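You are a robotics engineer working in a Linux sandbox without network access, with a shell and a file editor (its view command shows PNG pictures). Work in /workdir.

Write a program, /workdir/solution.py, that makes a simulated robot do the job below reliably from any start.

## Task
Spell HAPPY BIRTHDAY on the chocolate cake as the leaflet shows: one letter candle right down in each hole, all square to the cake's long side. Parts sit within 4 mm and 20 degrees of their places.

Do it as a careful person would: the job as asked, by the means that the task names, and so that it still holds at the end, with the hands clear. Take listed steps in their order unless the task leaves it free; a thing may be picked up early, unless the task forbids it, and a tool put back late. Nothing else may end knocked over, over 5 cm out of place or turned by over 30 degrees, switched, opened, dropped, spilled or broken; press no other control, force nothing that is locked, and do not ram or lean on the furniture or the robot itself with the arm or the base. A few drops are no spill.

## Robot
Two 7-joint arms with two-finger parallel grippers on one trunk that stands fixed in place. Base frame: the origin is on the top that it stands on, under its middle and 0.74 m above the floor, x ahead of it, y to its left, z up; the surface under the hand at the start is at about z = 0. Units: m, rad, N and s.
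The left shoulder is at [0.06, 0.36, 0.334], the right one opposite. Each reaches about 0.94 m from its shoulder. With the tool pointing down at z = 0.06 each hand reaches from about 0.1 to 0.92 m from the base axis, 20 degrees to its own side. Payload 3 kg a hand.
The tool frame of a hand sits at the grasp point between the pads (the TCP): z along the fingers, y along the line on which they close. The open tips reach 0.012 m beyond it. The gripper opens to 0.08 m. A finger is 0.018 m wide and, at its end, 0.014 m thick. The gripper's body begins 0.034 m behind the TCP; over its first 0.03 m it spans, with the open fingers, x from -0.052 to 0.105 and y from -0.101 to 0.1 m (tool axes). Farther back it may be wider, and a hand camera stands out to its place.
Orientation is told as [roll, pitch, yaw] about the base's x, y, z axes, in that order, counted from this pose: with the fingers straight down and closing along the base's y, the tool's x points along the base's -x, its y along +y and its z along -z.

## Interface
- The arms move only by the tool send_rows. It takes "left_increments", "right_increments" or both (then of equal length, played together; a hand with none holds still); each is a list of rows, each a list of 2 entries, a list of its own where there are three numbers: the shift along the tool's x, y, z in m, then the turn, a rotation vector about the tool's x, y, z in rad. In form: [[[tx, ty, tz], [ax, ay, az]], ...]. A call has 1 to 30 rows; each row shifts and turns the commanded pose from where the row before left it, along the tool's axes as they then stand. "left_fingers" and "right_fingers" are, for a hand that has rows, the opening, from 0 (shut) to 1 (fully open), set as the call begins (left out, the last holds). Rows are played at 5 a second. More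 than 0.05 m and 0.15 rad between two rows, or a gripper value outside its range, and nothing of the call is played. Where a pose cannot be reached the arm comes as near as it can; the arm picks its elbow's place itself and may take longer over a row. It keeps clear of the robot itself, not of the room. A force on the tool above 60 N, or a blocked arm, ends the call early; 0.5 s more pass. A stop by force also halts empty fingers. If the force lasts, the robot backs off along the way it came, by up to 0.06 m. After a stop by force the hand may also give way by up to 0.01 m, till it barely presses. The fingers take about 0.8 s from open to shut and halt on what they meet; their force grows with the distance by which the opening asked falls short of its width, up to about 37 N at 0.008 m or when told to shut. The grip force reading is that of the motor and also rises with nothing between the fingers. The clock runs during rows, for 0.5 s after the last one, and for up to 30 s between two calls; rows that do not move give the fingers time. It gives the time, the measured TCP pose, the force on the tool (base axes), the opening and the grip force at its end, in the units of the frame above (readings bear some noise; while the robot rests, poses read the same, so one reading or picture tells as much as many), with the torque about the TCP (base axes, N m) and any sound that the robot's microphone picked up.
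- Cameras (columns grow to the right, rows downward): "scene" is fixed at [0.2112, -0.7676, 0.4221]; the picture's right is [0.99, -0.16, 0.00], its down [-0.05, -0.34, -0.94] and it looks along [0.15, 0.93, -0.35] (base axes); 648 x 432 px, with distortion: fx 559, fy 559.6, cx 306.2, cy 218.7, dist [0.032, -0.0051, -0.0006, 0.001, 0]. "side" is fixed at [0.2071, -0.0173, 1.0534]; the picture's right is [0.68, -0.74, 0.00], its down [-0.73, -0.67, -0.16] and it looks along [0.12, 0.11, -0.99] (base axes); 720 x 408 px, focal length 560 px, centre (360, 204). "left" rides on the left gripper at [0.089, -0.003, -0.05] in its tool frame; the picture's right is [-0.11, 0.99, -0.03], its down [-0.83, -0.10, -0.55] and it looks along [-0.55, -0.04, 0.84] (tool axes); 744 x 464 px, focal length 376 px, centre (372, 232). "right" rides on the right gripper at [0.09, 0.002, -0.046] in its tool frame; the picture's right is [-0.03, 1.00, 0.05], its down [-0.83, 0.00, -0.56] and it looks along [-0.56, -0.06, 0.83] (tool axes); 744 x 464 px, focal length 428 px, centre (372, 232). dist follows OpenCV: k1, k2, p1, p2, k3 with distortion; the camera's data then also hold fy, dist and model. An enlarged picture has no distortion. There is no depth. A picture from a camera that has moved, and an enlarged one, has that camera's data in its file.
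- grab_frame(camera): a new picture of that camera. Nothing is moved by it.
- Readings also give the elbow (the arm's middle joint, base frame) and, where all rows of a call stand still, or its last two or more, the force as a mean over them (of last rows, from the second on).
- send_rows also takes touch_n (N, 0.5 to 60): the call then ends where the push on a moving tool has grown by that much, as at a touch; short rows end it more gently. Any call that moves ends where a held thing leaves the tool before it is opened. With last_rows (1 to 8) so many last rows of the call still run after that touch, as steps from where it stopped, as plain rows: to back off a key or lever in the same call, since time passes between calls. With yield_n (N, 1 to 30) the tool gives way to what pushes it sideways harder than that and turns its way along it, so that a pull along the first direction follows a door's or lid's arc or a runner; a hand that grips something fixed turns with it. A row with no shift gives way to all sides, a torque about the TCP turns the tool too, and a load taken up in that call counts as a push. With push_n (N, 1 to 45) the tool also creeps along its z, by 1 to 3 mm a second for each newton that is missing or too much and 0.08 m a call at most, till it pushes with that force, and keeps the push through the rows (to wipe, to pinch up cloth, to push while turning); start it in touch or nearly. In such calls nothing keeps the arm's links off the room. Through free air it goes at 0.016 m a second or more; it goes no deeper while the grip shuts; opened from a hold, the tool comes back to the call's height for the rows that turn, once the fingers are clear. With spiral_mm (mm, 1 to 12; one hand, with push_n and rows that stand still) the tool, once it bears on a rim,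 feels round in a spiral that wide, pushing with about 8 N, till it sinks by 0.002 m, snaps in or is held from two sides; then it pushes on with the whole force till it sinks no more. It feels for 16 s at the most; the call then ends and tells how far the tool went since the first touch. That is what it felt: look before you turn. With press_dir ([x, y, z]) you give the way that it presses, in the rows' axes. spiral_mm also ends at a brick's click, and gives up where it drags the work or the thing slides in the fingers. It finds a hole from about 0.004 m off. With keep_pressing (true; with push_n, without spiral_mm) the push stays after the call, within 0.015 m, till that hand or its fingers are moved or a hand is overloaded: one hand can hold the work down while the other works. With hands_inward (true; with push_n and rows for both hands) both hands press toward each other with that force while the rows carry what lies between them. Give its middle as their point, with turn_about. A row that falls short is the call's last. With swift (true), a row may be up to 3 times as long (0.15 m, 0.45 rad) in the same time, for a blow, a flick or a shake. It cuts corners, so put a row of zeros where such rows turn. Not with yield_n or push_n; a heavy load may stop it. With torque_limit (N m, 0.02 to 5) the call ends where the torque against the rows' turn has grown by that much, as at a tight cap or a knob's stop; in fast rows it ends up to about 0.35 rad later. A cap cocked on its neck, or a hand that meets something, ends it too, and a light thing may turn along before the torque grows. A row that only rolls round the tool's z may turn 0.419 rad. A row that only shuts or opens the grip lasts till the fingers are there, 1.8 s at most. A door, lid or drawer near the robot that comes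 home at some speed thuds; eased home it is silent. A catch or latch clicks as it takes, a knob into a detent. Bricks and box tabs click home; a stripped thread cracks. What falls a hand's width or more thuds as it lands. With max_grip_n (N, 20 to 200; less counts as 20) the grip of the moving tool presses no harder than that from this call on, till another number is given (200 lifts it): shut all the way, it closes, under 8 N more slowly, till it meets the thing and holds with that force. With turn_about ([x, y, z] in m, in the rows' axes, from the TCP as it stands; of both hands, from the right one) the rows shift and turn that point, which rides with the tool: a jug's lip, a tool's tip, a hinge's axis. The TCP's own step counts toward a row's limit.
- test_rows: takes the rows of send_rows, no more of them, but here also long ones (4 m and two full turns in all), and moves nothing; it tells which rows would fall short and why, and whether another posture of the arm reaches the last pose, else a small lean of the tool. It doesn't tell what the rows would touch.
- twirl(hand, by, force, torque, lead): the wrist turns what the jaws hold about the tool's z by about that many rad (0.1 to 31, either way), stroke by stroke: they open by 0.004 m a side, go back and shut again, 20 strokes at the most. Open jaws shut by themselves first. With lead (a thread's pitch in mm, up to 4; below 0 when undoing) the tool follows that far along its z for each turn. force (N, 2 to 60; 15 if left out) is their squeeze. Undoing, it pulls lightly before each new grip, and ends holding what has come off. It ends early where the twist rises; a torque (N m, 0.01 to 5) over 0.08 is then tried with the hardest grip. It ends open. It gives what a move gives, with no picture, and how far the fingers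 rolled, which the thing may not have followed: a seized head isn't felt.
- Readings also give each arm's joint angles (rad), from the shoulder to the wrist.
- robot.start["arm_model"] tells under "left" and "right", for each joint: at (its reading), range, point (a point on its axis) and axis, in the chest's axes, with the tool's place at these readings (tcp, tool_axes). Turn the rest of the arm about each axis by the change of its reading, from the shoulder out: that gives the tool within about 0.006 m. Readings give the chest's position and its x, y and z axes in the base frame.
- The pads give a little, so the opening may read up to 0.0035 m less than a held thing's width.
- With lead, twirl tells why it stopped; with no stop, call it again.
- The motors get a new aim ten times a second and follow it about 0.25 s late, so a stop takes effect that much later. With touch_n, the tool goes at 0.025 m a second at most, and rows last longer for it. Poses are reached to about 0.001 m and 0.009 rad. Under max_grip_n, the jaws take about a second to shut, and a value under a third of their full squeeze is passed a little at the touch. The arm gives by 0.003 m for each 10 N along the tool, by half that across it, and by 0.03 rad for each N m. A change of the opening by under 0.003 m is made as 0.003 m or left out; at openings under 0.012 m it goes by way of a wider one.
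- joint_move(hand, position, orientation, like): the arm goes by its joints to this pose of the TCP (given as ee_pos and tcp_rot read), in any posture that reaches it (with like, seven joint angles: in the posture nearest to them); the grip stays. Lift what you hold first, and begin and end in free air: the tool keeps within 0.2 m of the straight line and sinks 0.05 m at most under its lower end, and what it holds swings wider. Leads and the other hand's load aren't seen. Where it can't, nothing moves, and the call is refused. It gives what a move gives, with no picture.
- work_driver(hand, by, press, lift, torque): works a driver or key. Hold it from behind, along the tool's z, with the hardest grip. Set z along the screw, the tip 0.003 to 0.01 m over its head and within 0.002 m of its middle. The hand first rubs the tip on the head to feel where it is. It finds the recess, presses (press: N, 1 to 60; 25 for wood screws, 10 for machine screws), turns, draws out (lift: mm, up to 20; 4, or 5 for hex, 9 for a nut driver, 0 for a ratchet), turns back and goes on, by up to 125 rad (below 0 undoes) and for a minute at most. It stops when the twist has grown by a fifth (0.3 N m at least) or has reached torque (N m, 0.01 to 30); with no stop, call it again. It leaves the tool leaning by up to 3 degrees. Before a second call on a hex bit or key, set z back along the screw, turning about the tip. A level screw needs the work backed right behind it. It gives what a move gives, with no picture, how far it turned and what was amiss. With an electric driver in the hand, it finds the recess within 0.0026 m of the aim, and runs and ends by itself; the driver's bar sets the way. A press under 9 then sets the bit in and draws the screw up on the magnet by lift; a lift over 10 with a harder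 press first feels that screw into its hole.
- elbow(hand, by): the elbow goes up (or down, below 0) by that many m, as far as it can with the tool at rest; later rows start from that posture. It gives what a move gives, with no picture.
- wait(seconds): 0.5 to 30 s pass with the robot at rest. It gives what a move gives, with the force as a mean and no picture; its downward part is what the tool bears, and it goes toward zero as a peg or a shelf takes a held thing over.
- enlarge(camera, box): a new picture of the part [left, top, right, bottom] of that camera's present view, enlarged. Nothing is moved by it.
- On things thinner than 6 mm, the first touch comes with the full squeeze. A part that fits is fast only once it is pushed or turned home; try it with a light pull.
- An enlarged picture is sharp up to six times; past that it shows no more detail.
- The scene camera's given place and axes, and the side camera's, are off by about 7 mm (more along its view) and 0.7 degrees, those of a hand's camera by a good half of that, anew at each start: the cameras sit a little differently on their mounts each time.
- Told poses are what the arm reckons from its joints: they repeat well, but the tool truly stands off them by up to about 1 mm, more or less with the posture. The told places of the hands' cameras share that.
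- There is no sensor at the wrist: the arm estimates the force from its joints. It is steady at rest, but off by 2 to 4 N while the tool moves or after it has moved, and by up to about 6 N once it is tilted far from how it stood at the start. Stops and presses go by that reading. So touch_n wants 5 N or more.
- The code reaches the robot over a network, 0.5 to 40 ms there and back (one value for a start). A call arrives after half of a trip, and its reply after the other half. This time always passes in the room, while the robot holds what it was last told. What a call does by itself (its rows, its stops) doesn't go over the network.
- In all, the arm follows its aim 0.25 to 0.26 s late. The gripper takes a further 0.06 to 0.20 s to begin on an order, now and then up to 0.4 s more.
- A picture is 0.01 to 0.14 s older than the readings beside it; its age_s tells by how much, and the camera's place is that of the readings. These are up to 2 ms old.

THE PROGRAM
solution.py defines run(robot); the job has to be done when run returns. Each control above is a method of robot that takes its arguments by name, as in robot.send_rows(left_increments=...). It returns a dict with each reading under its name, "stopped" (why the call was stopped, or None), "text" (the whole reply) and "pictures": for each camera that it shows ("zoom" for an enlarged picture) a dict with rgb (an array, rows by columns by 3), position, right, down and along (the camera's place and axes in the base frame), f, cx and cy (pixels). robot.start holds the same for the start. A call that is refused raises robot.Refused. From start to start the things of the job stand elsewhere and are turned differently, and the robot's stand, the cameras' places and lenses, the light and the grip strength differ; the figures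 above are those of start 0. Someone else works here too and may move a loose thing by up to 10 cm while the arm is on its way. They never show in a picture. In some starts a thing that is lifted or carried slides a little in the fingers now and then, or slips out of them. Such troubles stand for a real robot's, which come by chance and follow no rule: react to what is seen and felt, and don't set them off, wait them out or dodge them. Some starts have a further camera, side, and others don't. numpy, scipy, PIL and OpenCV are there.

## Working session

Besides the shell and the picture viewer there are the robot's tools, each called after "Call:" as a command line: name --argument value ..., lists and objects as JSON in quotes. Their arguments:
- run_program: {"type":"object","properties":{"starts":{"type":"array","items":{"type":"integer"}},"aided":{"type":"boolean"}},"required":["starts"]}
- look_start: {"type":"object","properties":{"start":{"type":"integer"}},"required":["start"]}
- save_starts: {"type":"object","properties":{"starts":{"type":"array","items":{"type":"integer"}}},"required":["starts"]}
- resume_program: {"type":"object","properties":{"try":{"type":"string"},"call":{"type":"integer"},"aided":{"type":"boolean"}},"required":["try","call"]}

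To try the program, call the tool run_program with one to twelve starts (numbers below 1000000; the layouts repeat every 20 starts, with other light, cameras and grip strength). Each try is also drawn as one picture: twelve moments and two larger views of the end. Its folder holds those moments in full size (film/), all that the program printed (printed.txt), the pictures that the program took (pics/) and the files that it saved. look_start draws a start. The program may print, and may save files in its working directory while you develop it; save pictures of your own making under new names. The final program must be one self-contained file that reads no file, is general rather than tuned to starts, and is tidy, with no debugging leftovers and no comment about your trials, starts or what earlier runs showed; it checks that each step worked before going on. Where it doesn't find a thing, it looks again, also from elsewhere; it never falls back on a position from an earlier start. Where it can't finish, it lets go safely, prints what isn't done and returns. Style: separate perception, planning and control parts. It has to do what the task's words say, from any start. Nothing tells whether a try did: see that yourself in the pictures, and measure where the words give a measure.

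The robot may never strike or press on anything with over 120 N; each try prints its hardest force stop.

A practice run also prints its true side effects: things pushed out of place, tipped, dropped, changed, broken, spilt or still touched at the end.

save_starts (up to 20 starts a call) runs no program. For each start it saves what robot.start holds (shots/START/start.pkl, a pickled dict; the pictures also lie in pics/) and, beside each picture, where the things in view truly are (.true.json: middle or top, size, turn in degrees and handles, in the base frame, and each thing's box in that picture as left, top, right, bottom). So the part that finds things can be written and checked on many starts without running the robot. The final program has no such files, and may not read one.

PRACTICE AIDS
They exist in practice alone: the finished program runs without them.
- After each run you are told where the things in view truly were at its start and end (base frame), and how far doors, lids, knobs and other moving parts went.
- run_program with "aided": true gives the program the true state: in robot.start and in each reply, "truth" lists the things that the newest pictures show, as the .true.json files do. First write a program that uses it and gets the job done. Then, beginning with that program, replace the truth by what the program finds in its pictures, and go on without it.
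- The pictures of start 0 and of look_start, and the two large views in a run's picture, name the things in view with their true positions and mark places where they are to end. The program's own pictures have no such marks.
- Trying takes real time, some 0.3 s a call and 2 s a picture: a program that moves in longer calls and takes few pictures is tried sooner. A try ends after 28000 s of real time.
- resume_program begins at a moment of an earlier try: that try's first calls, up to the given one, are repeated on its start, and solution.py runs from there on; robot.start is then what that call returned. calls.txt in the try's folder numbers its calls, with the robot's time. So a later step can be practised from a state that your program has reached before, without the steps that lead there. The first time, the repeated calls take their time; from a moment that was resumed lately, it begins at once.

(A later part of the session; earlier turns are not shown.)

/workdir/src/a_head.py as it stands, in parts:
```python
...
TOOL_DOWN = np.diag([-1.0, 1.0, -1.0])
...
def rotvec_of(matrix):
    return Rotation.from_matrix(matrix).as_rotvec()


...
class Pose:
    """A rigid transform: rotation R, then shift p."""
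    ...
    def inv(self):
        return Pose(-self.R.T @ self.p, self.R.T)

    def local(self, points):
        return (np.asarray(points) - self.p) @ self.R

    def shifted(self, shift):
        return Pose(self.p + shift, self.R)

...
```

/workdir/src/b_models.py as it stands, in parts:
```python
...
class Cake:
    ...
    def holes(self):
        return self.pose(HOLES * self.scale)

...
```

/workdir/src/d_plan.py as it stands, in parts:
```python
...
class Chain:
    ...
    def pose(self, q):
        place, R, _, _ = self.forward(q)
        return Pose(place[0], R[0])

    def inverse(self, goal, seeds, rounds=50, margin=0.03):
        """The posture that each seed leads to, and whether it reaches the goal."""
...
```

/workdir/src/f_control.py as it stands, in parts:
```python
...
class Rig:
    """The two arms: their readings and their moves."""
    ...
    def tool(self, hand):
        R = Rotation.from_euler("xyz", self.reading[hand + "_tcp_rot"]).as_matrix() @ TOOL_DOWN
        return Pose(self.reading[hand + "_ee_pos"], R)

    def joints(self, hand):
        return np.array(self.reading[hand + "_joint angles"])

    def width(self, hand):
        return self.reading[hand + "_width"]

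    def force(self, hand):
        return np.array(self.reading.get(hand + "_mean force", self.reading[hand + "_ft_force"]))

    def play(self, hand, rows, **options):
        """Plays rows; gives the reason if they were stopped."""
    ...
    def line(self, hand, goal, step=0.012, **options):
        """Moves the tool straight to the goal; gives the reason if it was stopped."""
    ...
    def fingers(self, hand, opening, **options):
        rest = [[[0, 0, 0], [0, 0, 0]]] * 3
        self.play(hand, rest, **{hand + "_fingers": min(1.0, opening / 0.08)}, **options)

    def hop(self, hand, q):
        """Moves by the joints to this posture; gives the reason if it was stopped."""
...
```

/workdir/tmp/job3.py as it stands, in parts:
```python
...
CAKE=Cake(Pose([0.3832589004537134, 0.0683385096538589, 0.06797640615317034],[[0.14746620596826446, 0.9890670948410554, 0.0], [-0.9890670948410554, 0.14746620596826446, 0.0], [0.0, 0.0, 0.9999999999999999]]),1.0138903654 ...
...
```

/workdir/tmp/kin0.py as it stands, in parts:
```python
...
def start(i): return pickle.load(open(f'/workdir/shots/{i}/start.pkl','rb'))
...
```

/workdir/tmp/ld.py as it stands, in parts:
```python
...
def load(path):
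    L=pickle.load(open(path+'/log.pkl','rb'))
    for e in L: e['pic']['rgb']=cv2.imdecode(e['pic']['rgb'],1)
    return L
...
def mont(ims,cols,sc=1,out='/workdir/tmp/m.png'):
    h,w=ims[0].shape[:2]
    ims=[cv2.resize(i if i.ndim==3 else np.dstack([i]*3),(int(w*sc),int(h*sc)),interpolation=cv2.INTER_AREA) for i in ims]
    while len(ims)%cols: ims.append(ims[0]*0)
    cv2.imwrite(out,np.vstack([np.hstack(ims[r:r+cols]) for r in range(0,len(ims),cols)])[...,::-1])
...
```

Call:
run_program --starts '[0]' --aided true

```text
start 0: the program ran to its end; ended at 31 s after 26 calls; force stops 0; side effects: candle h1 is still touched; picture: runs/008_start0/film.png
truly, at the start (base frame, m): chocolate sheet cake middle [0.383, 0.068, 0.037], turned -81.0 degrees; letter h candle middle [0.397, -0.239, 0.038], turned -90.0 degrees; letter a candle middle [0.412, 0.288, 0.038], turned -88.0 degrees; letter p candle middle [0.323, -0.245, 0.038], turned -94.0 degrees; letter p candle middle [0.337, 0.288, 0.038], turned -89.0 degrees; letter y candle middle [0.412, 0.407, 0.038], turned -102.0 degrees; letter b candle middle [0.26, 0.288, 0.038], turned -85.0 degrees; letter i candle middle [0.405, -0.297, 0.038], turned -70.0 degrees; letter r candle middle [0.24, -0.193, 0.038], turned -87.0 degrees; letter t candle middle [0.413, 0.348, 0.038], turned -95.0 degrees; letter h candle middle [0.336, 0.407, 0.038], turned -92.0 degrees; letter d candle middle [0.39, -0.176, 0.038], turned -73.0 degrees; letter a candle middle [0.315, -0.185, 0.038], turned -64.0 degrees; letter y candle middle [0.337, 0.346, 0.038], turned -81.0 degrees; large candle stand middle [0.337, 0.348, 0.013], turned -90.0 degrees; birthday greeting leaflet middle [0.609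, 0.072, 0.133], turned -84.0 degrees
truly, at the end (base frame, m): chocolate sheet cake middle [0.383, 0.068, 0.037], turned -81.0 degrees; letter h candle middle [0.385, 0.143, 0.112], turned -82.0 degrees; letter a candle middle [0.412, 0.288, 0.038], turned -88.0 degrees; letter p candle middle [0.323, -0.244, 0.038], turned -94.0 degrees; letter p candle middle [0.337, 0.288, 0.038], turned -89.0 degrees; letter b candle middle [0.26, 0.288, 0.038], turned -85.0 degrees; letter i candle middle [0.404, -0.296, 0.038], turned -69.0 degrees; letter r candle middle [0.24, -0.192, 0.038], turned -87.0 degrees; letter t candle middle [0.413, 0.348, 0.038], turned -95.0 degrees; letter h candle middle [0.336, 0.407, 0.038], turned -92.0 degrees; letter d candle middle [0.39, -0.176, 0.038], turned -73.0 degrees; letter a candle middle [0.314, -0.184, 0.038], turned -64.0 degrees; letter y candle middle [0.337, 0.346, 0.038], turned -81.0 degrees; birthday greeting leaflet middle [0.609, 0.072, 0.133], turned -84.0 degrees; large candle stand middle [0.337, 0.348, 0.013], turned -90.0 degrees; small candle stand middle [0.322, -0.246, 0.013], turned -84.0 degrees
.08] [ 0.009  -0.005  -0.0038] None [-1.2 -1.1  1.6]
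 settle [-0.1  -0.64 -0.08] [-0.003  -0.      0.0052] None [-1.   0.   0.6]
[{'name': 'chocolate sheet cake', 'centre': [0.383, 0.068, 0.037], 'size': [0.3, 0.192, 0.074], 'yaw': -81.0, 'tilt': 0, 'foot_top_z': [0.0, 0.074]}, {'name': 'letter h candle', 'centre': [0.385, 0.143, 0.112], 'size': [0.025, 0.009, 0.063], 'yaw': -82.0, 'tilt': 42, 'foot_top_z': [0.08, 0.144]}, {'name': 'letter a candle', 'centre': [0.412, 0.288, 0.038], 'size': [0.026, 0.009, 0.063], 'yaw': -88.0, 'tilt': 3, 'foot_top_z': [0.005, 0.07]}, {'name': 'letter p candle', 'centre': [0.323, -0.244, 0.038], 'size': [0.025, 0.009, 0.063], 'yaw': -94.0, 'tilt': 3, 'foot_top_z': [0.005, 0.07]}, {'name': 'letter p candle', 'centre': [0.337, 0.288, 0.038], 'size': [0.025, 0.009, 0.063], 'yaw': -89.0, 'tilt': 3, 'foot_top_z': [0.005, 0.07]}, {'name': 'letter b candle', 'centre': [0.26, 0.288, 0.038], 'size': [0.025, 0.009, 0.063], 'yaw': -85.0, 'tilt': 3, 'foot_top_z': [0.005, 0.07]}, {'name': 'letter i candle', 'centre': [0.404, -0.296, 0.038], 'size': [0.017, 0.009, 0.063], 'yaw': -69.0, 'tilt': 3, 'foot_top_z': [0.006, 0.07]}, {'name': 'letter r candle', 'centre': [0.24, -0.192, 0.038], 'size': [0.025, 0.009, 0.063], 'yaw': -87.0, 'tilt': 3, 'foot_top_z': [0.005, 0.07]}, {'name': 'letter t candle', 'centre': [0.413, 0.348, 0.038], 'size': [0.025, 0.009, 0.063], 'yaw': -95.0, 'tilt': 3, 'foot_top_z': [0.005, 0.07]}, {'name': 'letter h candle', 'centre': [0.336, 0.407, 0.038], 'size': [0.025, 0.009, 0.063], 'yaw': -92.0, 'tilt': 3, 'foot_top_z': [0.005, 0.07]}, {'name': 'letter d candle', 'centre': [0.39, -0.176, 0.038], 'size': [0.025, 0.009, 0.063], 'yaw': -73.0, 'tilt': 3, 'foot_top_z': [0.005, 0.07]}, {'name': 'letter a candle', 'centre': [0.314, -0.184, 0.038], 'size': [0.026, 0.009, 0.063], 'yaw': -64.0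, 'tilt': 4, 'foot_top_z': [0.005, 0.07]}, {'name': 'letter y candle', 'centre': [0.337, 0.346, 0.038], 'size': [0.025, 0.009, 0.063], 'yaw': -81.0, 'tilt': 3, 'foot_top_z': [0.005, 0.07]}, {'name': 'birthday greeting leaflet', 'centre': [0.609, 0.072, 0.133], 'size': [0.42, 0.193, 0.265], 'yaw': -84.0, 'tilt': 0, 'foot_top_z': [0.0, 0.265]}, {'name': 'large candle stand', 'centre': [0.337, 0.348, 0.013], 'size': [0.192, 0.223, 0.026], 'yaw': -90.0, 'tilt': 0, 'foot_top_z': [0.0, 0.026]}, {'name': 'small candle stand', 'centre': [0.322, -0.246, 0.013], 'size': [0.172, 0.203, 0.026], 'yaw': -84.0, 'tilt': 0, 'foot_top_z': [0.0, 0.026]}]
```

```bash
cd /workdir; cut -c1-200 runs/008_start0/printed.txt; cat runs/008_start0/calls.txt | cut -c1-200; python -c "
exec(open('/workdir/tmp/ld.py').read())
L=load('runs/008_start0'); mont([e['pic']['rgb'] for e in L],3,0.8)
"
```

```text
 settle [-0.1  0.5 -0.6] [-0.002   0.004  -0.0018] None [-1.7 -0.8  1.5]
 settle [-0.3  0.1  0.2] [-0.002   0.004  -0.0018] None [-0.7 -1.3  0.8]
 settle [ 0.5 -0.5  0.2] [ 0.009  -0.005  -0.0018] None [-1.6  0.4  0.1]
0.0089 [-1.41  0.54  0.2 ]
0.0089 [-0.5 -0.2 -0.1]
unreach left [0.32 0.19 0.22]
 settle [-0.6   0.56 -0.08] [-0.003   0.     -0.0038] None [-0.7 -1.1  2.4]
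 settle [ 0.3   0.26 -0.08] [ 0.009  -0.005  -0.0038] None [-1.2 -1.1  1.6]
 settle [-0.1  -0.64 -0.08] [-0.003  -0.      0.0052] None [-1.   0.   0.6]
[{'name': 'chocolate sheet cake', 'centre': [0.383, 0.068, 0.037], 'size': [0.3, 0.192, 0.074], 'yaw': -81.0, 'tilt': 0, 'foot_top_z': [0.0, 0.074]}, {'name': 'letter h candle', 'centre': [0.385, 0.14
1 1.0 s send_rows
2 1.9 s send_rows
3 3.0 s joint_move
4 5.1 s joint_move
5 7.6 s send_rows
6 9.5 s joint_move
7 11.4 s joint_move
8 13.0 s send_rows
9 13.7 s send_rows
10 14.4 s send_rows
11 14.4 s grab_frame
12 16.5 s send_rows
13 19.1 s send_rows
14 19.1 s enlarge
15 22.1 s joint_move
16 25.1 s joint_move
17 28.1 s joint_move
18 29.6 s send_rows
19 30.4 s send_rows
20 31.1 s send_rows
21 31.1 s grab_frame
22 31.1 s enlarge
23 31.1 s grab_frame
24 31.2 s enlarge
25 31.2 s enlarge
26 31.2 s grab_frame
```

View /workdir/tmp/m.png

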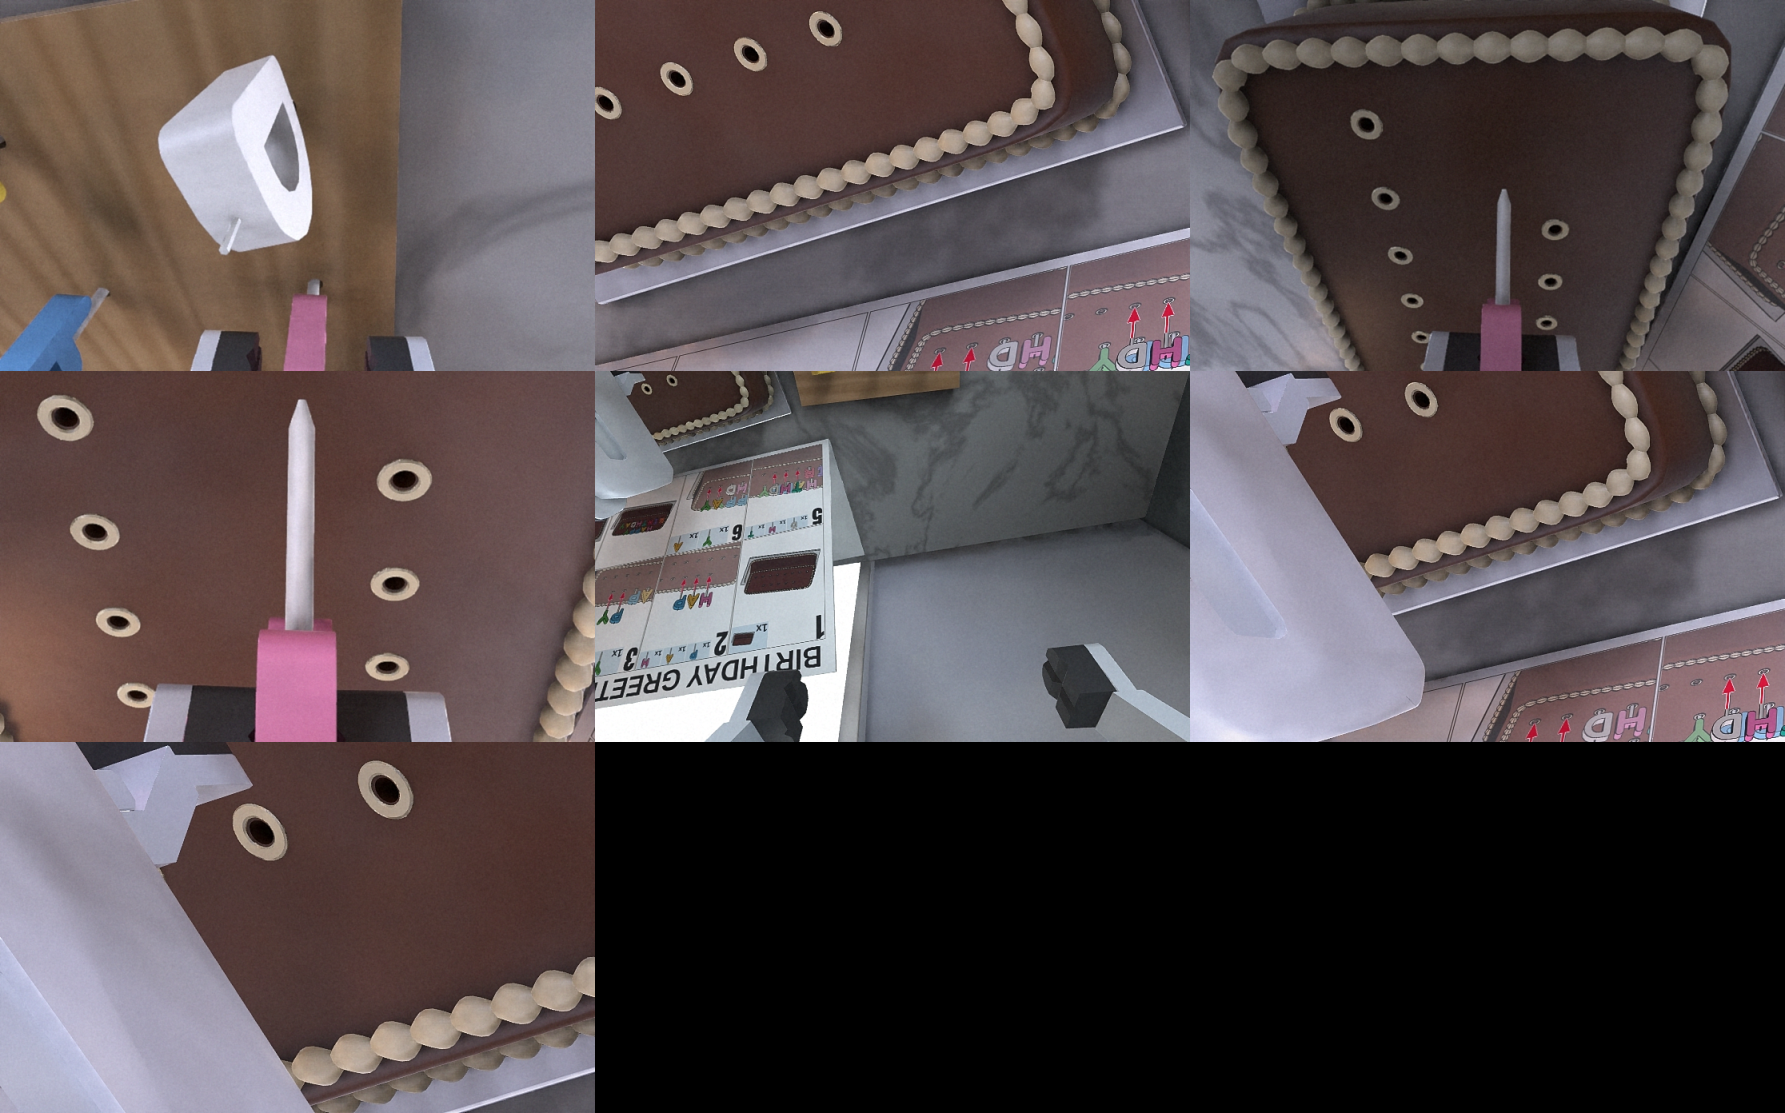

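View /workdir/runs/008_start0/film.png

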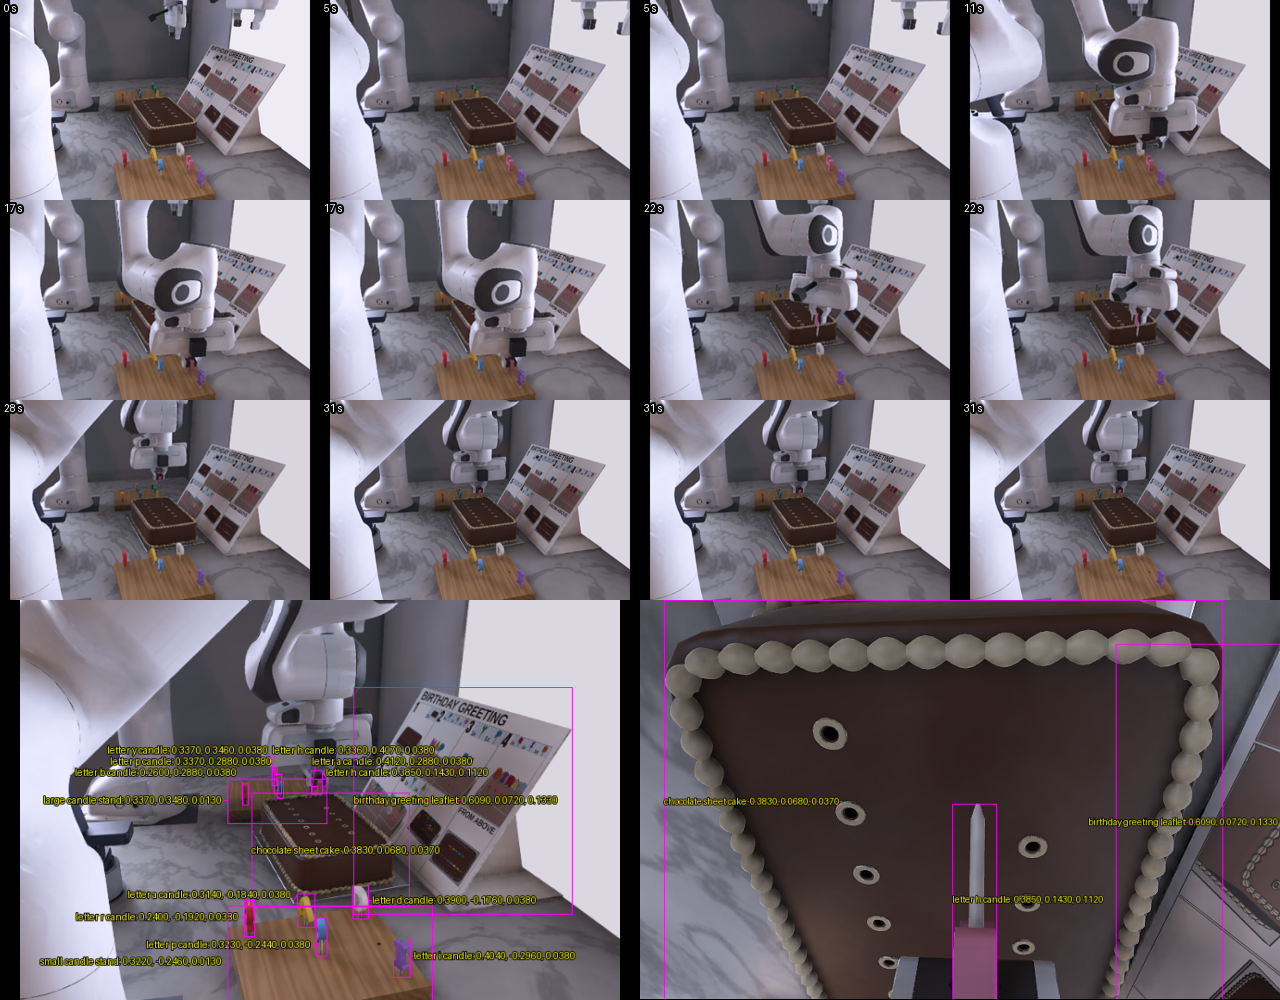

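```bash
cd /workdir; cat > tmp/job4.py <<'E'
def tr(rig,tag,h='right',name='letter h candle'):
    T=rig.tool(h); ts=[t for t in rig.reading.get('truth',[]) if t['name']==name and np.linalg.norm(t['centre']-T.p)<0.06]
    print(tag,round(rig.reading['t'],1),rig.width(h),rig.reading[h+'_grip_force'],[( (T.local(t['centre'])*1000).round(1).tolist(),t['tilt']) for t in ts],rig.force(h))
def run(robot):
    rig=Rig(robot) if 'arm_model' in robot.start else None
    print(list(robot.start.keys()))
    h='right'; robot.grab_frame(camera='scene')
    g=rig.tool(h)
    rig.fingers(h,0,max_grip_n=20); tr(rig,'grip')
    for k in range(6):
        rig.line(h,g.shifted(Z*0.02*(k+1))); tr(rig,'lift')
    for k in range(6):
        rig.reading=robot.wait(seconds=3); tr(rig,'wait')
    robot.grab_frame(camera='scene')
    rig.reading=robot.wait(seconds=1); tr(rig,'wait')
    T0=rig.tool(h); q0=rig.joints(h)
    def show(tag):
        T=T0.inv()@rig.tool(h); print(tag,(T.p*1000).round(2),(rotvec_of(T.R)*1000).round(1),((rig.joints(h)-q0)*1000).round(0))
    for k in range(3): rig.play(h,[[[0,0,0],[0,0,0]]]); show('zero')
    for k in range(12): rig.play(h,[[[0.0002,0,0],[0,0,0]]]); show('x')
    for k in range(12): rig.play(h,[[[-0.0002,0,0],[0,0,0]]]); show('-x')
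    for k in range(10): rig.play(h,[[[0,0,0],[0.002,0,0]]]); show('rx')
    for k in range(10): rig.play(h,[[[0,0,0.003],[0,0,0]]]); show('z')
E
cat src/a_head.py src/b_models.py src/d_plan.py src/f_control.py tmp/dev1.py tmp/job4.py > solution.py
```

```text
(no output)
```

Call:
resume_program --try "008_start0" --call 11 --aided true

```text
start 0: the program ran to its end; ended at 78 s after 63 calls; force stops 0; side effects: candle h1 is still touched; picture: runs/009_start0/film.png
truly, at the start (base frame, m): chocolate sheet cake middle [0.383, 0.068, 0.037], turned -81.0 degrees; letter h candle middle [0.397, -0.239, 0.038], turned -90.0 degrees; letter a candle middle [0.412, 0.288, 0.038], turned -88.0 degrees; letter p candle middle [0.323, -0.245, 0.038], turned -94.0 degrees; letter p candle middle [0.337, 0.288, 0.038], turned -89.0 degrees; letter y candle middle [0.412, 0.407, 0.038], turned -102.0 degrees; letter b candle middle [0.26, 0.288, 0.038], turned -85.0 degrees; letter i candle middle [0.405, -0.297, 0.038], turned -70.0 degrees; letter r candle middle [0.24, -0.193, 0.038], turned -87.0 degrees; letter t candle middle [0.413, 0.348, 0.038], turned -95.0 degrees; letter h candle middle [0.336, 0.407, 0.038], turned -92.0 degrees; letter d candle middle [0.39, -0.176, 0.038], turned -73.0 degrees; letter a candle middle [0.315, -0.185, 0.038], turned -64.0 degrees; letter y candle middle [0.337, 0.346, 0.038], turned -81.0 degrees; large candle stand middle [0.337, 0.348, 0.013], turned -90.0 degrees; birthday greeting leaflet middle [0.609, 0.072, 0.133], turned -84.0 degrees
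truly, at the end (base frame, m): chocolate sheet cake middle [0.383, 0.068, 0.037], turned -81.0 degrees; letter h candle middle [0.397, -0.239, 0.127], turned -90.0 degrees; letter a candle middle [0.412, 0.288, 0.038], turned -88.0 degrees; letter p candle middle [0.323, -0.245, 0.038], turned -94.0 degrees; letter p candle middle [0.337, 0.288, 0.038], turned -89.0 degrees; letter y candle middle [0.412, 0.407, 0.038], turned -102.0 degrees; letter b candle middle [0.26, 0.288, 0.038], turned -85.0 degrees; letter i candle middle [0.404, -0.297, 0.038], turned -70.0 degrees; letter r candle middle [0.24, -0.193, 0.038], turned -87.0 degrees; letter t candle middle [0.413, 0.348, 0.038], turned -95.0 degrees; letter h candle middle [0.336, 0.407, 0.038], turned -92.0 degrees; letter d candle middle [0.39, -0.176, 0.038], turned -73.0 degrees; letter a candle middle [0.314, -0.185, 0.038], turned -64.0 degrees; letter y candle middle [0.337, 0.346, 0.038], turned -81.0 degrees; small candle stand middle [0.322, -0.246, 0.013], turned -84.0 degrees; birthday greeting leaflet middle [0.609, 0.072, 0.133], turned -84.0 degrees
-2.  0.  0.  2.]
x [1.3  0.3  0.09] [0. 0. 0.] [ 0.  2.  2. -2.  0.  0.  2.]
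x [1.3  0.3  0.09] [0. 0. 0.] [ 0.  2.  2. -2.  0.  0.  2.]
x [2.2  0.51 0.38] [0. 0. 0.] [ 0.  3.  4. -3.  0.  0.  4.]
x [2.2  0.41 0.38] [0. 0. 0.] [ 0.  3.  4. -3.  0.  0.  4.]
x [2.2  0.41 0.38] [0. 0. 0.] [ 0.  3.  4. -3.  0.  0.  4.]
x [2.2  0.41 0.38] [0. 0. 0.] [ 0.  3.  4. -3.  0.  0.  4.]
-x [2.2  0.41 0.38] [0. 0. 0.] [ 0.  3.  4. -3.  0.  0.  4.]
-x [2.2  0.41 0.38] [0. 0. 0.] [ 0.  3.  4. -3.  0.  0.  4.]
-x [2.2  0.41 0.38] [0. 0. 0.] [ 0.  3.  4. -3.  0.  0.  4.]
-x [2.2  0.41 0.38] [0. 0. 0.] [ 0.  3.  4. -3.  0.  0.  4.]
-x [1.2  0.4  0.19] [0. 0. 0.] [ 0.  3.  2. -2.  0.  0.  2.]
-x [1.3  0.4  0.19] [0. 0. 0.] [ 0.  3.  2. -2.  0.  0.  2.]
-x [1.3  0.4  0.19] [0. 0. 0.] [ 0.  3.  2. -2.  0.  0.  2.]
-x [1.3  0.4  0.19] [0. 0. 0.] [ 0.  3.  2. -2.  0.  0.  2.]
-x [1.3  0.4  0.19] [0. 0. 0.] [ 0.  3.  2. -2.  0.  0.  2.]
-x [0.3 0.2 0.3] [0. 0. 0.] [-1.  2.  0.  0.  0.  0. -2.]
-x [0.3 0.3 0.3] [0. 0. 0.] [-1.  2.  0.  0.  0.  0. -2.]
-x [0.3 0.2 0.3] [0. 0. 0.] [-1.  2.  0.  0.  0.  0. -2.]
rx [0.3 0.2 0.3] [0. 0. 0.] [-1.  2.  0.  0.  0.  0. -2.]
rx [0.3 0.2 0.3] [0. 0. 0.] [-1.  2.  0.  0.  0.  0. -2.]
rx [0.3 0.2 0.3] [0. 0. 0.] [-1.  2.  0.  0.  0.  0. -2.]
rx [0.3 0.2 0.3] [0. 0. 0.] [-1.  2.  0.  0.  0.  0. -2.]
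rx [0.3 0.2 0.3] [0. 0. 0.] [-1.  2.  0.  0.  0.  0. -2.]
rx [0.3 0.3 0.3] [10.  -7.   0.1] [-5.  7.  5. -9. -9. 16.  7.]
rx [0.3  0.4  0.29] [10.  -7.   0.1] [-5.  7.  5. -9. -9. 14.  7.]
rx [0.4  0.4  0.29] [10.  -7.   0.1] [-5.  7.  5. -9. -9. 14.  7.]
rx [0.3  0.4  0.29] [10.  -7.   0.1] [-5.  7.  5. -9. -9. 14.  7.]
rx [0.3  0.4  0.29] [10.  -7.   0.1] [-5.  7.  5. -9. -9. 14.  7.]
z [0.22 0.43 3.49] [10.  -7.   0.1] [ -5.  17.   5.  -7. -11.   3.   9.]
z [-0.06 -0.44  6.5 ] [10.  -7.   0.1] [ -7.  22.   7.  -3. -11.  -9.   7.]
z [-0.04  0.08  9.3 ] [10.  -7.   0.1] [ -8.  33.   9.  -3. -12. -18.   9.]
z [-0.03  0.21 12.2 ] [10.  -7.   0.1] [-10.  43.   9.  -2. -14. -30.  11.]
z [ 0.09  0.13 14.8 ] [10.  -7.   0.1] [-10.  52.  11.  -2. -16. -38.  12.]
z [ 0.21 -0.23 18.4 ] [12.  -7.   0.1] [-12.  63.  12.   2. -17. -51.  14.]
z [ 0.33 -0.11 20.8 ] [10.  -7.   0.1] [-14.  71.  14.   4. -19. -61.  16.]
z [6.50e-01 2.00e-02 2.43e+01] [10.  -7.   0.1] [-15.  84.  16.   4. -23. -73.  19.]
z [-0.43 -0.25 27.61] [12.  -7.   0.1] [-17.  94.  14.   5. -26. -86.  18.]
z [-2.00e-02  1.70e-01  3.03e+01] [10.  -7.   0.1] [-19. 103.  16.   5. -28. -96.  21.]
```

```bash
cd /workdir; cut -c1-400 runs/009*/printed.txt
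```

```text
['stopped', 'text', 't', 'left_ee_pos', 'left_tcp_rot', 'left_ft_force', 'left_wrist_torque', 'left_width', 'left_grip_force', 'left_joint angles', 'left_elbow', 'right_ee_pos', 'right_tcp_rot', 'right_ft_force', 'right_wrist_torque', 'right_width', 'right_grip_force', 'right_joint angles', 'right_elbow', 'chest position', 'chest axes', 'taken', 'truth', 'pictures', 'arm_model']
grip 16.5 0.0089 21.6 [([0.7, -0.3, 20.0], 3)] [-1.41  0.55  0.2 ]
lift 17.5 0.0089 21.5 [([0.3, 0.1, 20.1], 3)] [ 0.  -1.5 -0.5]
lift 18.4 0.0089 21.3 [([0.4, 0.5, 20.0], 3)] [-1.3 -0.6 -1. ]
lift 19.3 0.0089 21.3 [([0.7, 0.2, 20.4], 3)] [-0.3 -0.8  0. ]
lift 20.2 0.0089 21.5 [([0.7, -0.2, 20.8], 3)] [-0.6 -1.6 -0.4]
lift 21.1 0.0089 21.9 [([0.9, -0.4, 20.2], 3)] [-2.  -0.4 -0.4]
lift 22.0 0.0089 21.3 [([0.5, 0.6, 20.1], 3)] [-1.4 -0.1  0.4]
wait 25.5 0.0089 21.9 [([0.6, -0.3, 20.8], 3)] [-1.63 -0.18  0.31]
wait 29.0 0.0089 22.3 [([0.6, -0.3, 20.8], 3)] [-1.66 -0.19  0.3 ]
wait 32.5 0.0089 22.2 [([0.6, -0.3, 20.8], 3)] [-1.66 -0.18  0.3 ]
wait 36.0 0.0089 21.7 [([0.6, -0.3, 20.8], 3)] [-1.64 -0.16  0.32]
wait 39.5 0.0089 21.4 [([0.6, -0.3, 20.8], 3)] [-1.65 -0.15  0.31]
wait 43.1 0.0089 21.7 [([0.6, -0.3, 20.8], 3)] [-1.64 -0.17  0.29]
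wait 44.6 0.0089 21.9 [([0.6, -0.3, 20.8], 3)] [-1.64 -0.18  0.28]
zero [0. 0. 0.] [0. 0. 0.] [0. 0. 0. 0. 0. 0. 0.]
zero [0. 0. 0.] [0. 0. 0.] [0. 0. 0. 0. 0. 0. 0.]
zero [0. 0. 0.] [0. 0. 0.] [0. 0. 0. 0. 0. 0. 0.]
x [0. 0. 0.] [0. 0. 0.] [0. 0. 0. 0. 0. 0. 0.]
x [0. 0. 0.] [0. 0. 0.] [0. 0. 0. 0. 0. 0. 0.]
x [0. 0. 0.] [0. 0. 0.] [0. 0. 0. 0. 0. 0. 0.]
x [1.3  0.3  0.09] [0. 0. 0.] [ 0.  2.  2. -2.  0.  0.  2.]
x [1.3  0.3  0.09] [0. 0. 0.] [ 0.  2.  2. -2.  0.  0.  2.]
x [1.3  0.3  0.09] [0. 0. 0.] [ 0.  2.  2. -2.  0.  0.  2.]
x [1.3  0.3  0.09] [0. 0. 0.] [ 0.  2.  2. -2.  0.  0.  2.]
x [1.3  0.3  0.09] [0. 0. 0.] [ 0.  2.  2. -2.  0.  0.  2.]
x [2.2  0.51 0.38] [0. 0. 0.] [ 0.  3.  4. -3.  0.  0.  4.]
x [2.2  0.41 0.38] [0. 0. 0.] [ 0.  3.  4. -3.  0.  0.  4.]
x [2.2  0.41 0.38] [0. 0. 0.] [ 0.  3.  4. -3.  0.  0.  4.]
x [2.2  0.41 0.38] [0. 0. 0.] [ 0.  3.  4. -3.  0.  0.  4.]
-x [2.2  0.41 0.38] [0. 0. 0.] [ 0.  3.  4. -3.  0.  0.  4.]
-x [2.2  0.41 0.38] [0. 0. 0.] [ 0.  3.  4. -3.  0.  0.  4.]
-x [2.2  0.41 0.38] [0. 0. 0.] [ 0.  3.  4. -3.  0.  0.  4.]
-x [2.2  0.41 0.38] [0. 0. 0.] [ 0.  3.  4. -3.  0.  0.  4.]
-x [1.2  0.4  0.19] [0. 0. 0.] [ 0.  3.  2. -2.  0.  0.  2.]
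-x [1.3  0.4  0.19] [0. 0. 0.] [ 0.  3.  2. -2.  0.  0.  2.]
-x [1.3  0.4  0.19] [0. 0. 0.] [ 0.  3.  2. -2.  0.  0.  2.]
-x [1.3  0.4  0.19] [0. 0. 0.] [ 0.  3.  2. -2.  0.  0.  2.]
-x [1.3  0.4  0.19] [0. 0. 0.] [ 0.  3.  2. -2.  0.  0.  2.]
-x [0.3 0.2 0.3] [0. 0. 0.] [-1.  2.  0.  0.  0.  0. -2.]
-x [0.3 0.3 0.3] [0. 0. 0.] [-1.  2.  0.  0.  0.  0. -2.]
-x [0.3 0.2 0.3] [0. 0. 0.] [-1.  2.  0.  0.  0.  0. -2.]
rx [0.3 0.2 0.3] [0. 0. 0.] [-1.  2.  0.  0.  0.  0. -2.]
rx [0.3 0.2 0.3] [0. 0. 0.] [-1.  2.  0.  0.  0.  0. -2.]
rx [0.3 0.2 0.3] [0. 0. 0.] [-1.  2.  0.  0.  0.  0. -2.]
rx [0.3 0.2 0.3] [0. 0. 0.] [-1.  2.  0.  0.  0.  0. -2.]
rx [0.3 0.2 0.3] [0. 0. 0.] [-1.  2.  0.  0.  0.  0. -2.]
rx [0.3 0.3 0.3] [10.  -7.   0.1] [-5.  7.  5. -9. -9. 16.  7.]
rx [0.3  0.4  0.29] [10.  -7.   0.1] [-5.  7.  5. -9. -9. 14.  7.]
rx [0.4  0.4  0.29] [10.  -7.   0.1] [-5.  7.  5. -9. -9. 14.  7.]
rx [0.3  0.4  0.29] [10.  -7.   0.1] [-5.  7.  5. -9. -9. 14.  7.]
rx [0.3  0.4  0.29] [10.  -7.   0.1] [-5.  7.  5. -9. -9. 14.  7.]
z [0.22 0.43 3.49] [10.  -7.   0.1] [ -5.  17.   5.  -7. -11.   3.   9.]
z [-0.06 -0.44  6.5 ] [10.  -7.   0.1] [ -7.  22.   7.  -3. -11.  -9.   7.]
z [-0.04  0.08  9.3 ] [10.  -7.   0.1] [ -8.  33.   9.  -3. -12. -18.   9.]
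z [-0.03  0.21 12.2 ] [10.  -7.   0.1] [-10.  43.   9.  -2. -14. -30.  11.]
z [ 0.09  0.13 14.8 ] [10.  -7.   0.1] [-10.  52.  11.  -2. -16. -38.  12.]
z [ 0.21 -0.23 18.4 ] [12.  -7.   0.1] [-12.  63.  12.   2. -17. -51.  14.]
z [ 0.33 -0.11 20.8 ] [10.  -7.   0.1] [-14.  71.  14.   4. -19. -61.  16.]
z [6.50e-01 2.00e-02 2.43e+01] [10.  -7.   0.1] [-15.  84.  16.   4. -23. -73.  19.]
z [-0.43 -0.25 27.61] [12.  -7.   0.1] [-17.  94.  14.   5. -26. -86.  18.]
z [-2.00e-02  1.70e-01  3.03e+01] [10.  -7.   0.1] [-19. 103.  16.   5. -28. -96.  21.]
```

```bash
cd /workdir; python - <<'E'
s=open('tmp/job3.py').read(); head=s[:s.index('def run')]
s4=open('tmp/job4.py').read(); head+=s4[:s4.index('def run')]
open('tmp/head0.py','w').write(head)
E
cat > tmp/job5.py <<'E'
def run(robot):
    rig=Rig(robot)
    h='right'; robot.grab_frame(camera='scene')
    rig.reading=robot.wait(seconds=0.5); tr(rig,'wait')
    hole=CAKE.holes[0]; R=CAKE.pose.R@TOOL_DOWN
    tip=hole+CAKE.pose.R@[0,-0.02,0.008]
    hov=Pose(tip+Z*0.1,R); q0=rig.joints(h); g=rig.tool(h)
    q1=rig.chain[h].inverse(hov,q0)[0][0]
    for rep in range(2):
        for q in list(np.linspace(q0,q1,4)[1:])+list(np.linspace(q1,q0,4)[1:]): rig.hop(h,q); tr(rig,'hop')
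    for rep in range(2):
        for P in (hov,g): rig.line(h,P,step=0.02); tr(rig,'line')
E
cat src/a_head.py src/b_models.py src/d_plan.py src/f_control.py tmp/dev1.py tmp/head0.py tmp/job5.py > solution.py
```

```text
(no output)
```

Call:
resume_program --try "008_start0" --call 13 --aided true

```text
start 0: the program ran to its end; ended at 58 s after 18 calls; force stops 0; side effects: candle h1 is still touched; picture: runs/010_start0/film.png
truly, at the start (base frame, m): chocolate sheet cake middle [0.383, 0.068, 0.037], turned -81.0 degrees; letter h candle middle [0.397, -0.239, 0.038], turned -90.0 degrees; letter a candle middle [0.412, 0.288, 0.038], turned -88.0 degrees; letter p candle middle [0.323, -0.245, 0.038], turned -94.0 degrees; letter p candle middle [0.337, 0.288, 0.038], turned -89.0 degrees; letter y candle middle [0.412, 0.407, 0.038], turned -102.0 degrees; letter b candle middle [0.26, 0.288, 0.038], turned -85.0 degrees; letter i candle middle [0.405, -0.297, 0.038], turned -70.0 degrees; letter r candle middle [0.24, -0.193, 0.038], turned -87.0 degrees; letter t candle middle [0.413, 0.348, 0.038], turned -95.0 degrees; letter h candle middle [0.336, 0.407, 0.038], turned -92.0 degrees; letter d candle middle [0.39, -0.176, 0.038], turned -73.0 degrees; letter a candle middle [0.315, -0.185, 0.038], turned -64.0 degrees; letter y candle middle [0.337, 0.346, 0.038], turned -81.0 degrees; large candle stand middle [0.337, 0.348, 0.013], turned -90.0 degrees; birthday greeting leaflet middle [0.609, 0.072, 0.133], turned -84.0 degrees
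truly, at the end (base frame, m): chocolate sheet cake middle [0.383, 0.068, 0.037], turned -81.0 degrees; letter h candle middle [0.396, -0.238, 0.158], turned -90.0 degrees; letter a candle middle [0.412, 0.288, 0.038], turned -88.0 degrees; letter p candle middle [0.323, -0.244, 0.038], turned -94.0 degrees; letter p candle middle [0.337, 0.288, 0.038], turned -89.0 degrees; letter y candle middle [0.412, 0.407, 0.038], turned -102.0 degrees; letter b candle middle [0.26, 0.288, 0.038], turned -85.0 degrees; letter i candle middle [0.404, -0.296, 0.038], turned -69.0 degrees; letter r candle middle [0.24, -0.192, 0.038], turned -87.0 degrees; letter t candle middle [0.413, 0.348, 0.038], turned -95.0 degrees; letter h candle middle [0.336, 0.407, 0.038], turned -92.0 degrees; letter d candle middle [0.39, -0.176, 0.038], turned -73.0 degrees; letter a candle middle [0.314, -0.184, 0.038], turned -64.0 degrees; letter y candle middle [0.337, 0.346, 0.038], turned -81.0 degrees; small candle stand middle [0.322, -0.246, 0.013], turned -84.0 degrees; birthday greeting leaflet middle [0.609, 0.072, 0.133], turned -84.0 degrees
wait 20.1 0.0089 21.7 [([0.5, -0.4, 20.0], 3)] [-1.   -0.38 -0.15]
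hop 21.8 0.0089 21.6 [([0.8, -0.2, 20.7], 11)] [-2.  -1.4 -0.3]
hop 23.5 0.0089 21.3 [([0.2, -0.2, 20.5], 12)] [-0.4 -1.8  0.7]
hop 25.2 0.0089 22.3 [([0.4, 0.5, 20.1], 3)] [-0.6 -1.5  0. ]
hop 26.9 0.0089 21.4 [([0.4, 0.5, 20.6], 12)] [-1.5 -1.2  0.2]
hop 28.6 0.0089 22.0 [([0.7, -0.1, 19.9], 11)] [-1.7  1.4  1.1]
hop 30.3 0.0089 21.7 [([0.1, 0.1, 20.5], 3)] [-0.8 -0.3  0.9]
hop 31.9 0.0089 21.6 [([0.0, -0.1, 20.0], 11)] [-0.5 -1.1  1. ]
hop 33.7 0.0089 21.5 [([0.3, 0.2, 20.6], 12)] [ 0.  -1.5  1.2]
hop 35.4 0.0089 21.7 [([0.6, -0.4, 19.7], 3)] [-0.2 -0.2  0.7]
hop 37.0 0.0089 20.9 [([0.1, 0.1, 20.0], 12)] [-1.5  0.2  0.4]
hop 38.8 0.0089 22.0 [([0.0, -0.1, 20.4], 11)] [-1.1  0.5  1. ]
hop 40.4 0.0089 21.9 [([0.2, 0.4, 20.3], 3)] [-0.4  1.2  0.6]
line 44.8 0.0089 21.6 [([0.4, -0.2, 20.4], 3)] [-0.3 -1.2  0.9]
line 49.1 0.0089 21.8 [([0.4, 0.1, 19.9], 3)] [-0.6  0.3  1.1]
line 53.4 0.0089 21.5 [([0.8, -0.1, 19.7], 3)] [-0.7 -1.3  0. ]
line 57.7 0.0089 21.2 [([0.0, -0.3, 19.9], 3)] [0.  0.4 2.2]
```

```bash
cd /workdir; ls runs/008_start0/film; python -c "
exec(open('/workdir/tmp/ld.py').read())
fs=sorted(glob.glob('runs/008_start0/film/*'))
ims=[cv2.imread(f)[...,::-1] for f in fs]; print([i.shape for i in ims])
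mont([cv2.resize(ims[k][80:320,200:440],None,fx=2,fy=2,interpolation=cv2.INTER_CUBIC) for k in (4,6,7)],3,1)
"
cat > tmp/job5.py <<'E'
def run(robot):
    rig=Rig(robot)
    h='right'; robot.grab_frame(camera='scene')
    hole=CAKE.holes[0]; R=CAKE.pose.R@TOOL_DOWN
    tip=hole+CAKE.pose.R@[0,-0.02,0.008]
    hov=Pose(tip+Z*0.0515,R); print(hov.p)
    tr(rig,'start')
    for k in range(9,-1,-1): rig.line(h,hov.shifted(Z*0.005*k)); tr(rig,'line'); print(rig.tool(h).p)
E
cat src/a_head.py src/b_models.py src/d_plan.py src/f_control.py tmp/dev1.py tmp/head0.py tmp/job5.py > solution.py
```

```text
00_0s.png
01_5s.png
02_5s.png
03_11s.png
04_17s.png
05_17s.png
06_22s.png
07_22s.png
08_28s.png
09_31s.png
10_31s.png
11_31s.png
[(400, 640, 3), (400, 640, 3), (400, 640, 3), (400, 640, 3), (400, 640, 3), (400, 640, 3), (400, 640, 3), (400, 640, 3), (400, 640, 3), (400, 640, 3), (400, 640, 3), (400, 640, 3)]
```

View /workdir/tmp/m.png

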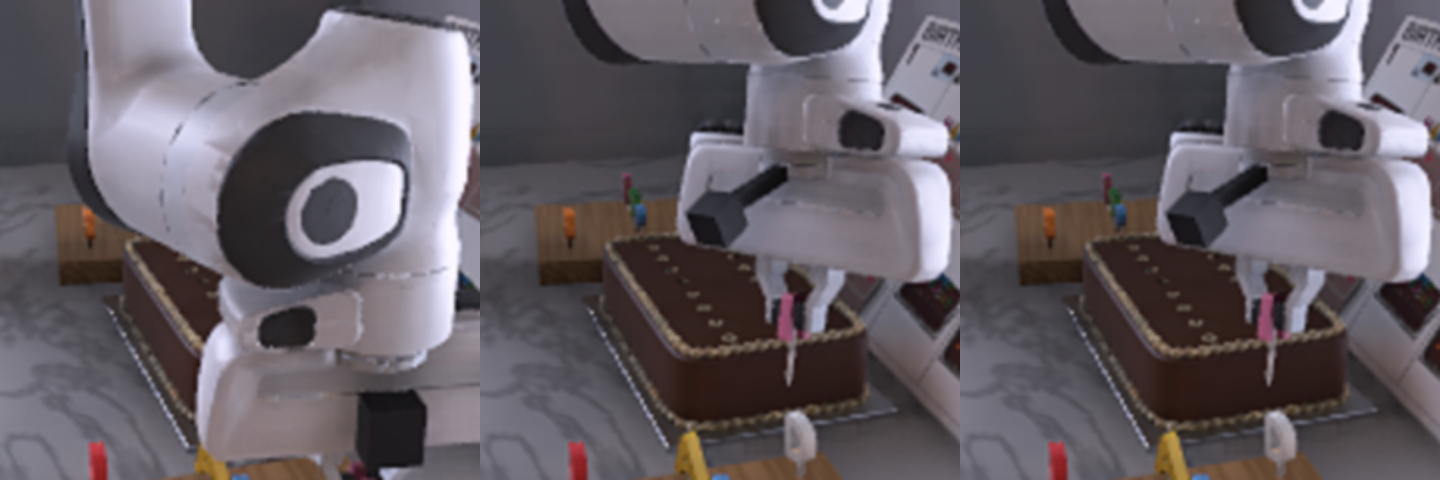

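Call:
resume_program --try "008_start0" --call 17 --aided true

```text
start 0: the program ran to its end; ended at 35 s after 11 calls; force stops 0; side effects: candle h1 is still touched; picture: runs/011_start0/film.png
truly, at the start (base frame, m): chocolate sheet cake middle [0.383, 0.068, 0.037], turned -81.0 degrees; letter h candle middle [0.397, -0.239, 0.038], turned -90.0 degrees; letter a candle middle [0.412, 0.288, 0.038], turned -88.0 degrees; letter p candle middle [0.323, -0.245, 0.038], turned -94.0 degrees; letter p candle middle [0.337, 0.288, 0.038], turned -89.0 degrees; letter y candle middle [0.412, 0.407, 0.038], turned -102.0 degrees; letter b candle middle [0.26, 0.288, 0.038], turned -85.0 degrees; letter i candle middle [0.405, -0.297, 0.038], turned -70.0 degrees; letter r candle middle [0.24, -0.193, 0.038], turned -87.0 degrees; letter t candle middle [0.413, 0.348, 0.038], turned -95.0 degrees; letter h candle middle [0.336, 0.407, 0.038], turned -92.0 degrees; letter d candle middle [0.39, -0.176, 0.038], turned -73.0 degrees; letter a candle middle [0.315, -0.185, 0.038], turned -64.0 degrees; letter y candle middle [0.337, 0.346, 0.038], turned -81.0 degrees; large candle stand middle [0.337, 0.348, 0.013], turned -90.0 degrees; birthday greeting leaflet middle [0.609, 0.072, 0.133], turned -84.0 degrees
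truly, at the end (base frame, m): chocolate sheet cake middle [0.383, 0.068, 0.037], turned -81.0 degrees; letter h candle middle [0.385, 0.145, 0.112], turned -82.0 degrees; letter a candle middle [0.412, 0.288, 0.038], turned -88.0 degrees; letter p candle middle [0.323, -0.244, 0.038], turned -94.0 degrees; letter p candle middle [0.337, 0.288, 0.038], turned -89.0 degrees; letter y candle middle [0.412, 0.407, 0.038], turned -102.0 degrees; letter b candle middle [0.26, 0.288, 0.038], turned -85.0 degrees; letter i candle middle [0.404, -0.296, 0.038], turned -69.0 degrees; letter r candle middle [0.24, -0.192, 0.038], turned -87.0 degrees; letter t candle middle [0.413, 0.348, 0.038], turned -95.0 degrees; letter h candle middle [0.336, 0.407, 0.038], turned -92.0 degrees; letter d candle middle [0.39, -0.176, 0.038], turned -73.0 degrees; letter a candle middle [0.314, -0.184, 0.038], turned -64.0 degrees; letter y candle middle [0.337, 0.346, 0.038], turned -81.0 degrees; birthday greeting leaflet middle [0.609, 0.072, 0.133], turned -84.0 degrees; large candle stand middle [0.337, 0.348, 0.013], turned -90.0 degrees
[0.38659646 0.13034199 0.12747641]
start 28.1 0.0092 22.0 [([13.9, 0.2, 15.5], 44)] [-2.  -0.8  0.2]
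line 28.9 0.0092 22.2 [([14.3, 0.2, 15.1], 44)] [-0.5 -1.6  1.2]
[0.3868 0.1298 0.1721]
line 29.6 0.0092 22.0 [([14.0, 0.0, 15.8], 44)] [-1.  -0.2  1.5]
[0.3861 0.1311 0.1678]
line 30.3 0.0092 22.0 [([14.2, 0.2, 15.3], 44)] [-1.4 -0.8  1.3]
[0.387  0.13   0.1624]
line 31.0 0.0092 22.0 [([13.9, 0.0, 15.7], 44)] [-1.2  0.3  1. ]
[0.386  0.1312 0.1577]
line 31.7 0.0092 22.4 [([14.2, 0.3, 16.1], 44)] [-0.6  0.5  1.7]
[0.3867 0.1299 0.1521]
line 32.5 0.0092 21.5 [([14.1, 0.2, 16.0], 43)] [-1.2 -0.2  1.3]
[0.3869 0.1301 0.1481]
line 33.3 0.0092 22.7 [([14.0, -0.0, 15.4], 44)] [-1.2 -0.1  2.3]
[0.3861 0.1301 0.1423]
line 34.0 0.0092 22.2 [([13.5, -0.1, 15.5], 44)] [-0.4 -0.4  1.2]
[0.3861 0.1306 0.1375]
line 34.7 0.0092 22.0 [([14.6, 0.3, 16.2], 44)] [-0.9 -0.9  1.2]
[0.3869 0.1305 0.1322]
line 35.4 0.0092 22.2 [([14.7, 0.1, 15.4], 44)] [-0.8  0.3  1.1]
[0.3871 0.1305 0.1275]
```

```bash
cd /workdir; cat > tmp/job5.py <<'E'
def run(robot):
    rig=Rig(robot)
    h='right'; robot.grab_frame(camera='scene')
    print(rig.tool(h).p,rig.joints(h),robot.start['right_tcp_rot'],robot.start['text'][:300])
    rig.reading=robot.wait(seconds=0.5); tr(rig,'wait')
E
cat src/a_head.py src/b_models.py src/d_plan.py src/f_control.py tmp/dev1.py tmp/head0.py tmp/job5.py > solution.py; python -c "
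exec(open('/workdir/tmp/ld.py').read())
L=load('runs/008_start0')
for e in L[:3]: print(e['reading']['right_joint angles'],e['reading']['right_ee_pos'])"
```

```text
[0.138, 0.164, 0.162, 2.824, -0.169, 0.168, 2.033] [0.3975, -0.2395, 0.0582]
[0.143, -0.293, 0.23, 2.845, 0.112, 0.583, 1.84] [0.3965, -0.2382, 0.178]
[-0.058, 0.848, 1.124, 2.009, -0.976, 0.958, -3.267] [0.3865, 0.1297, 0.1274]
```

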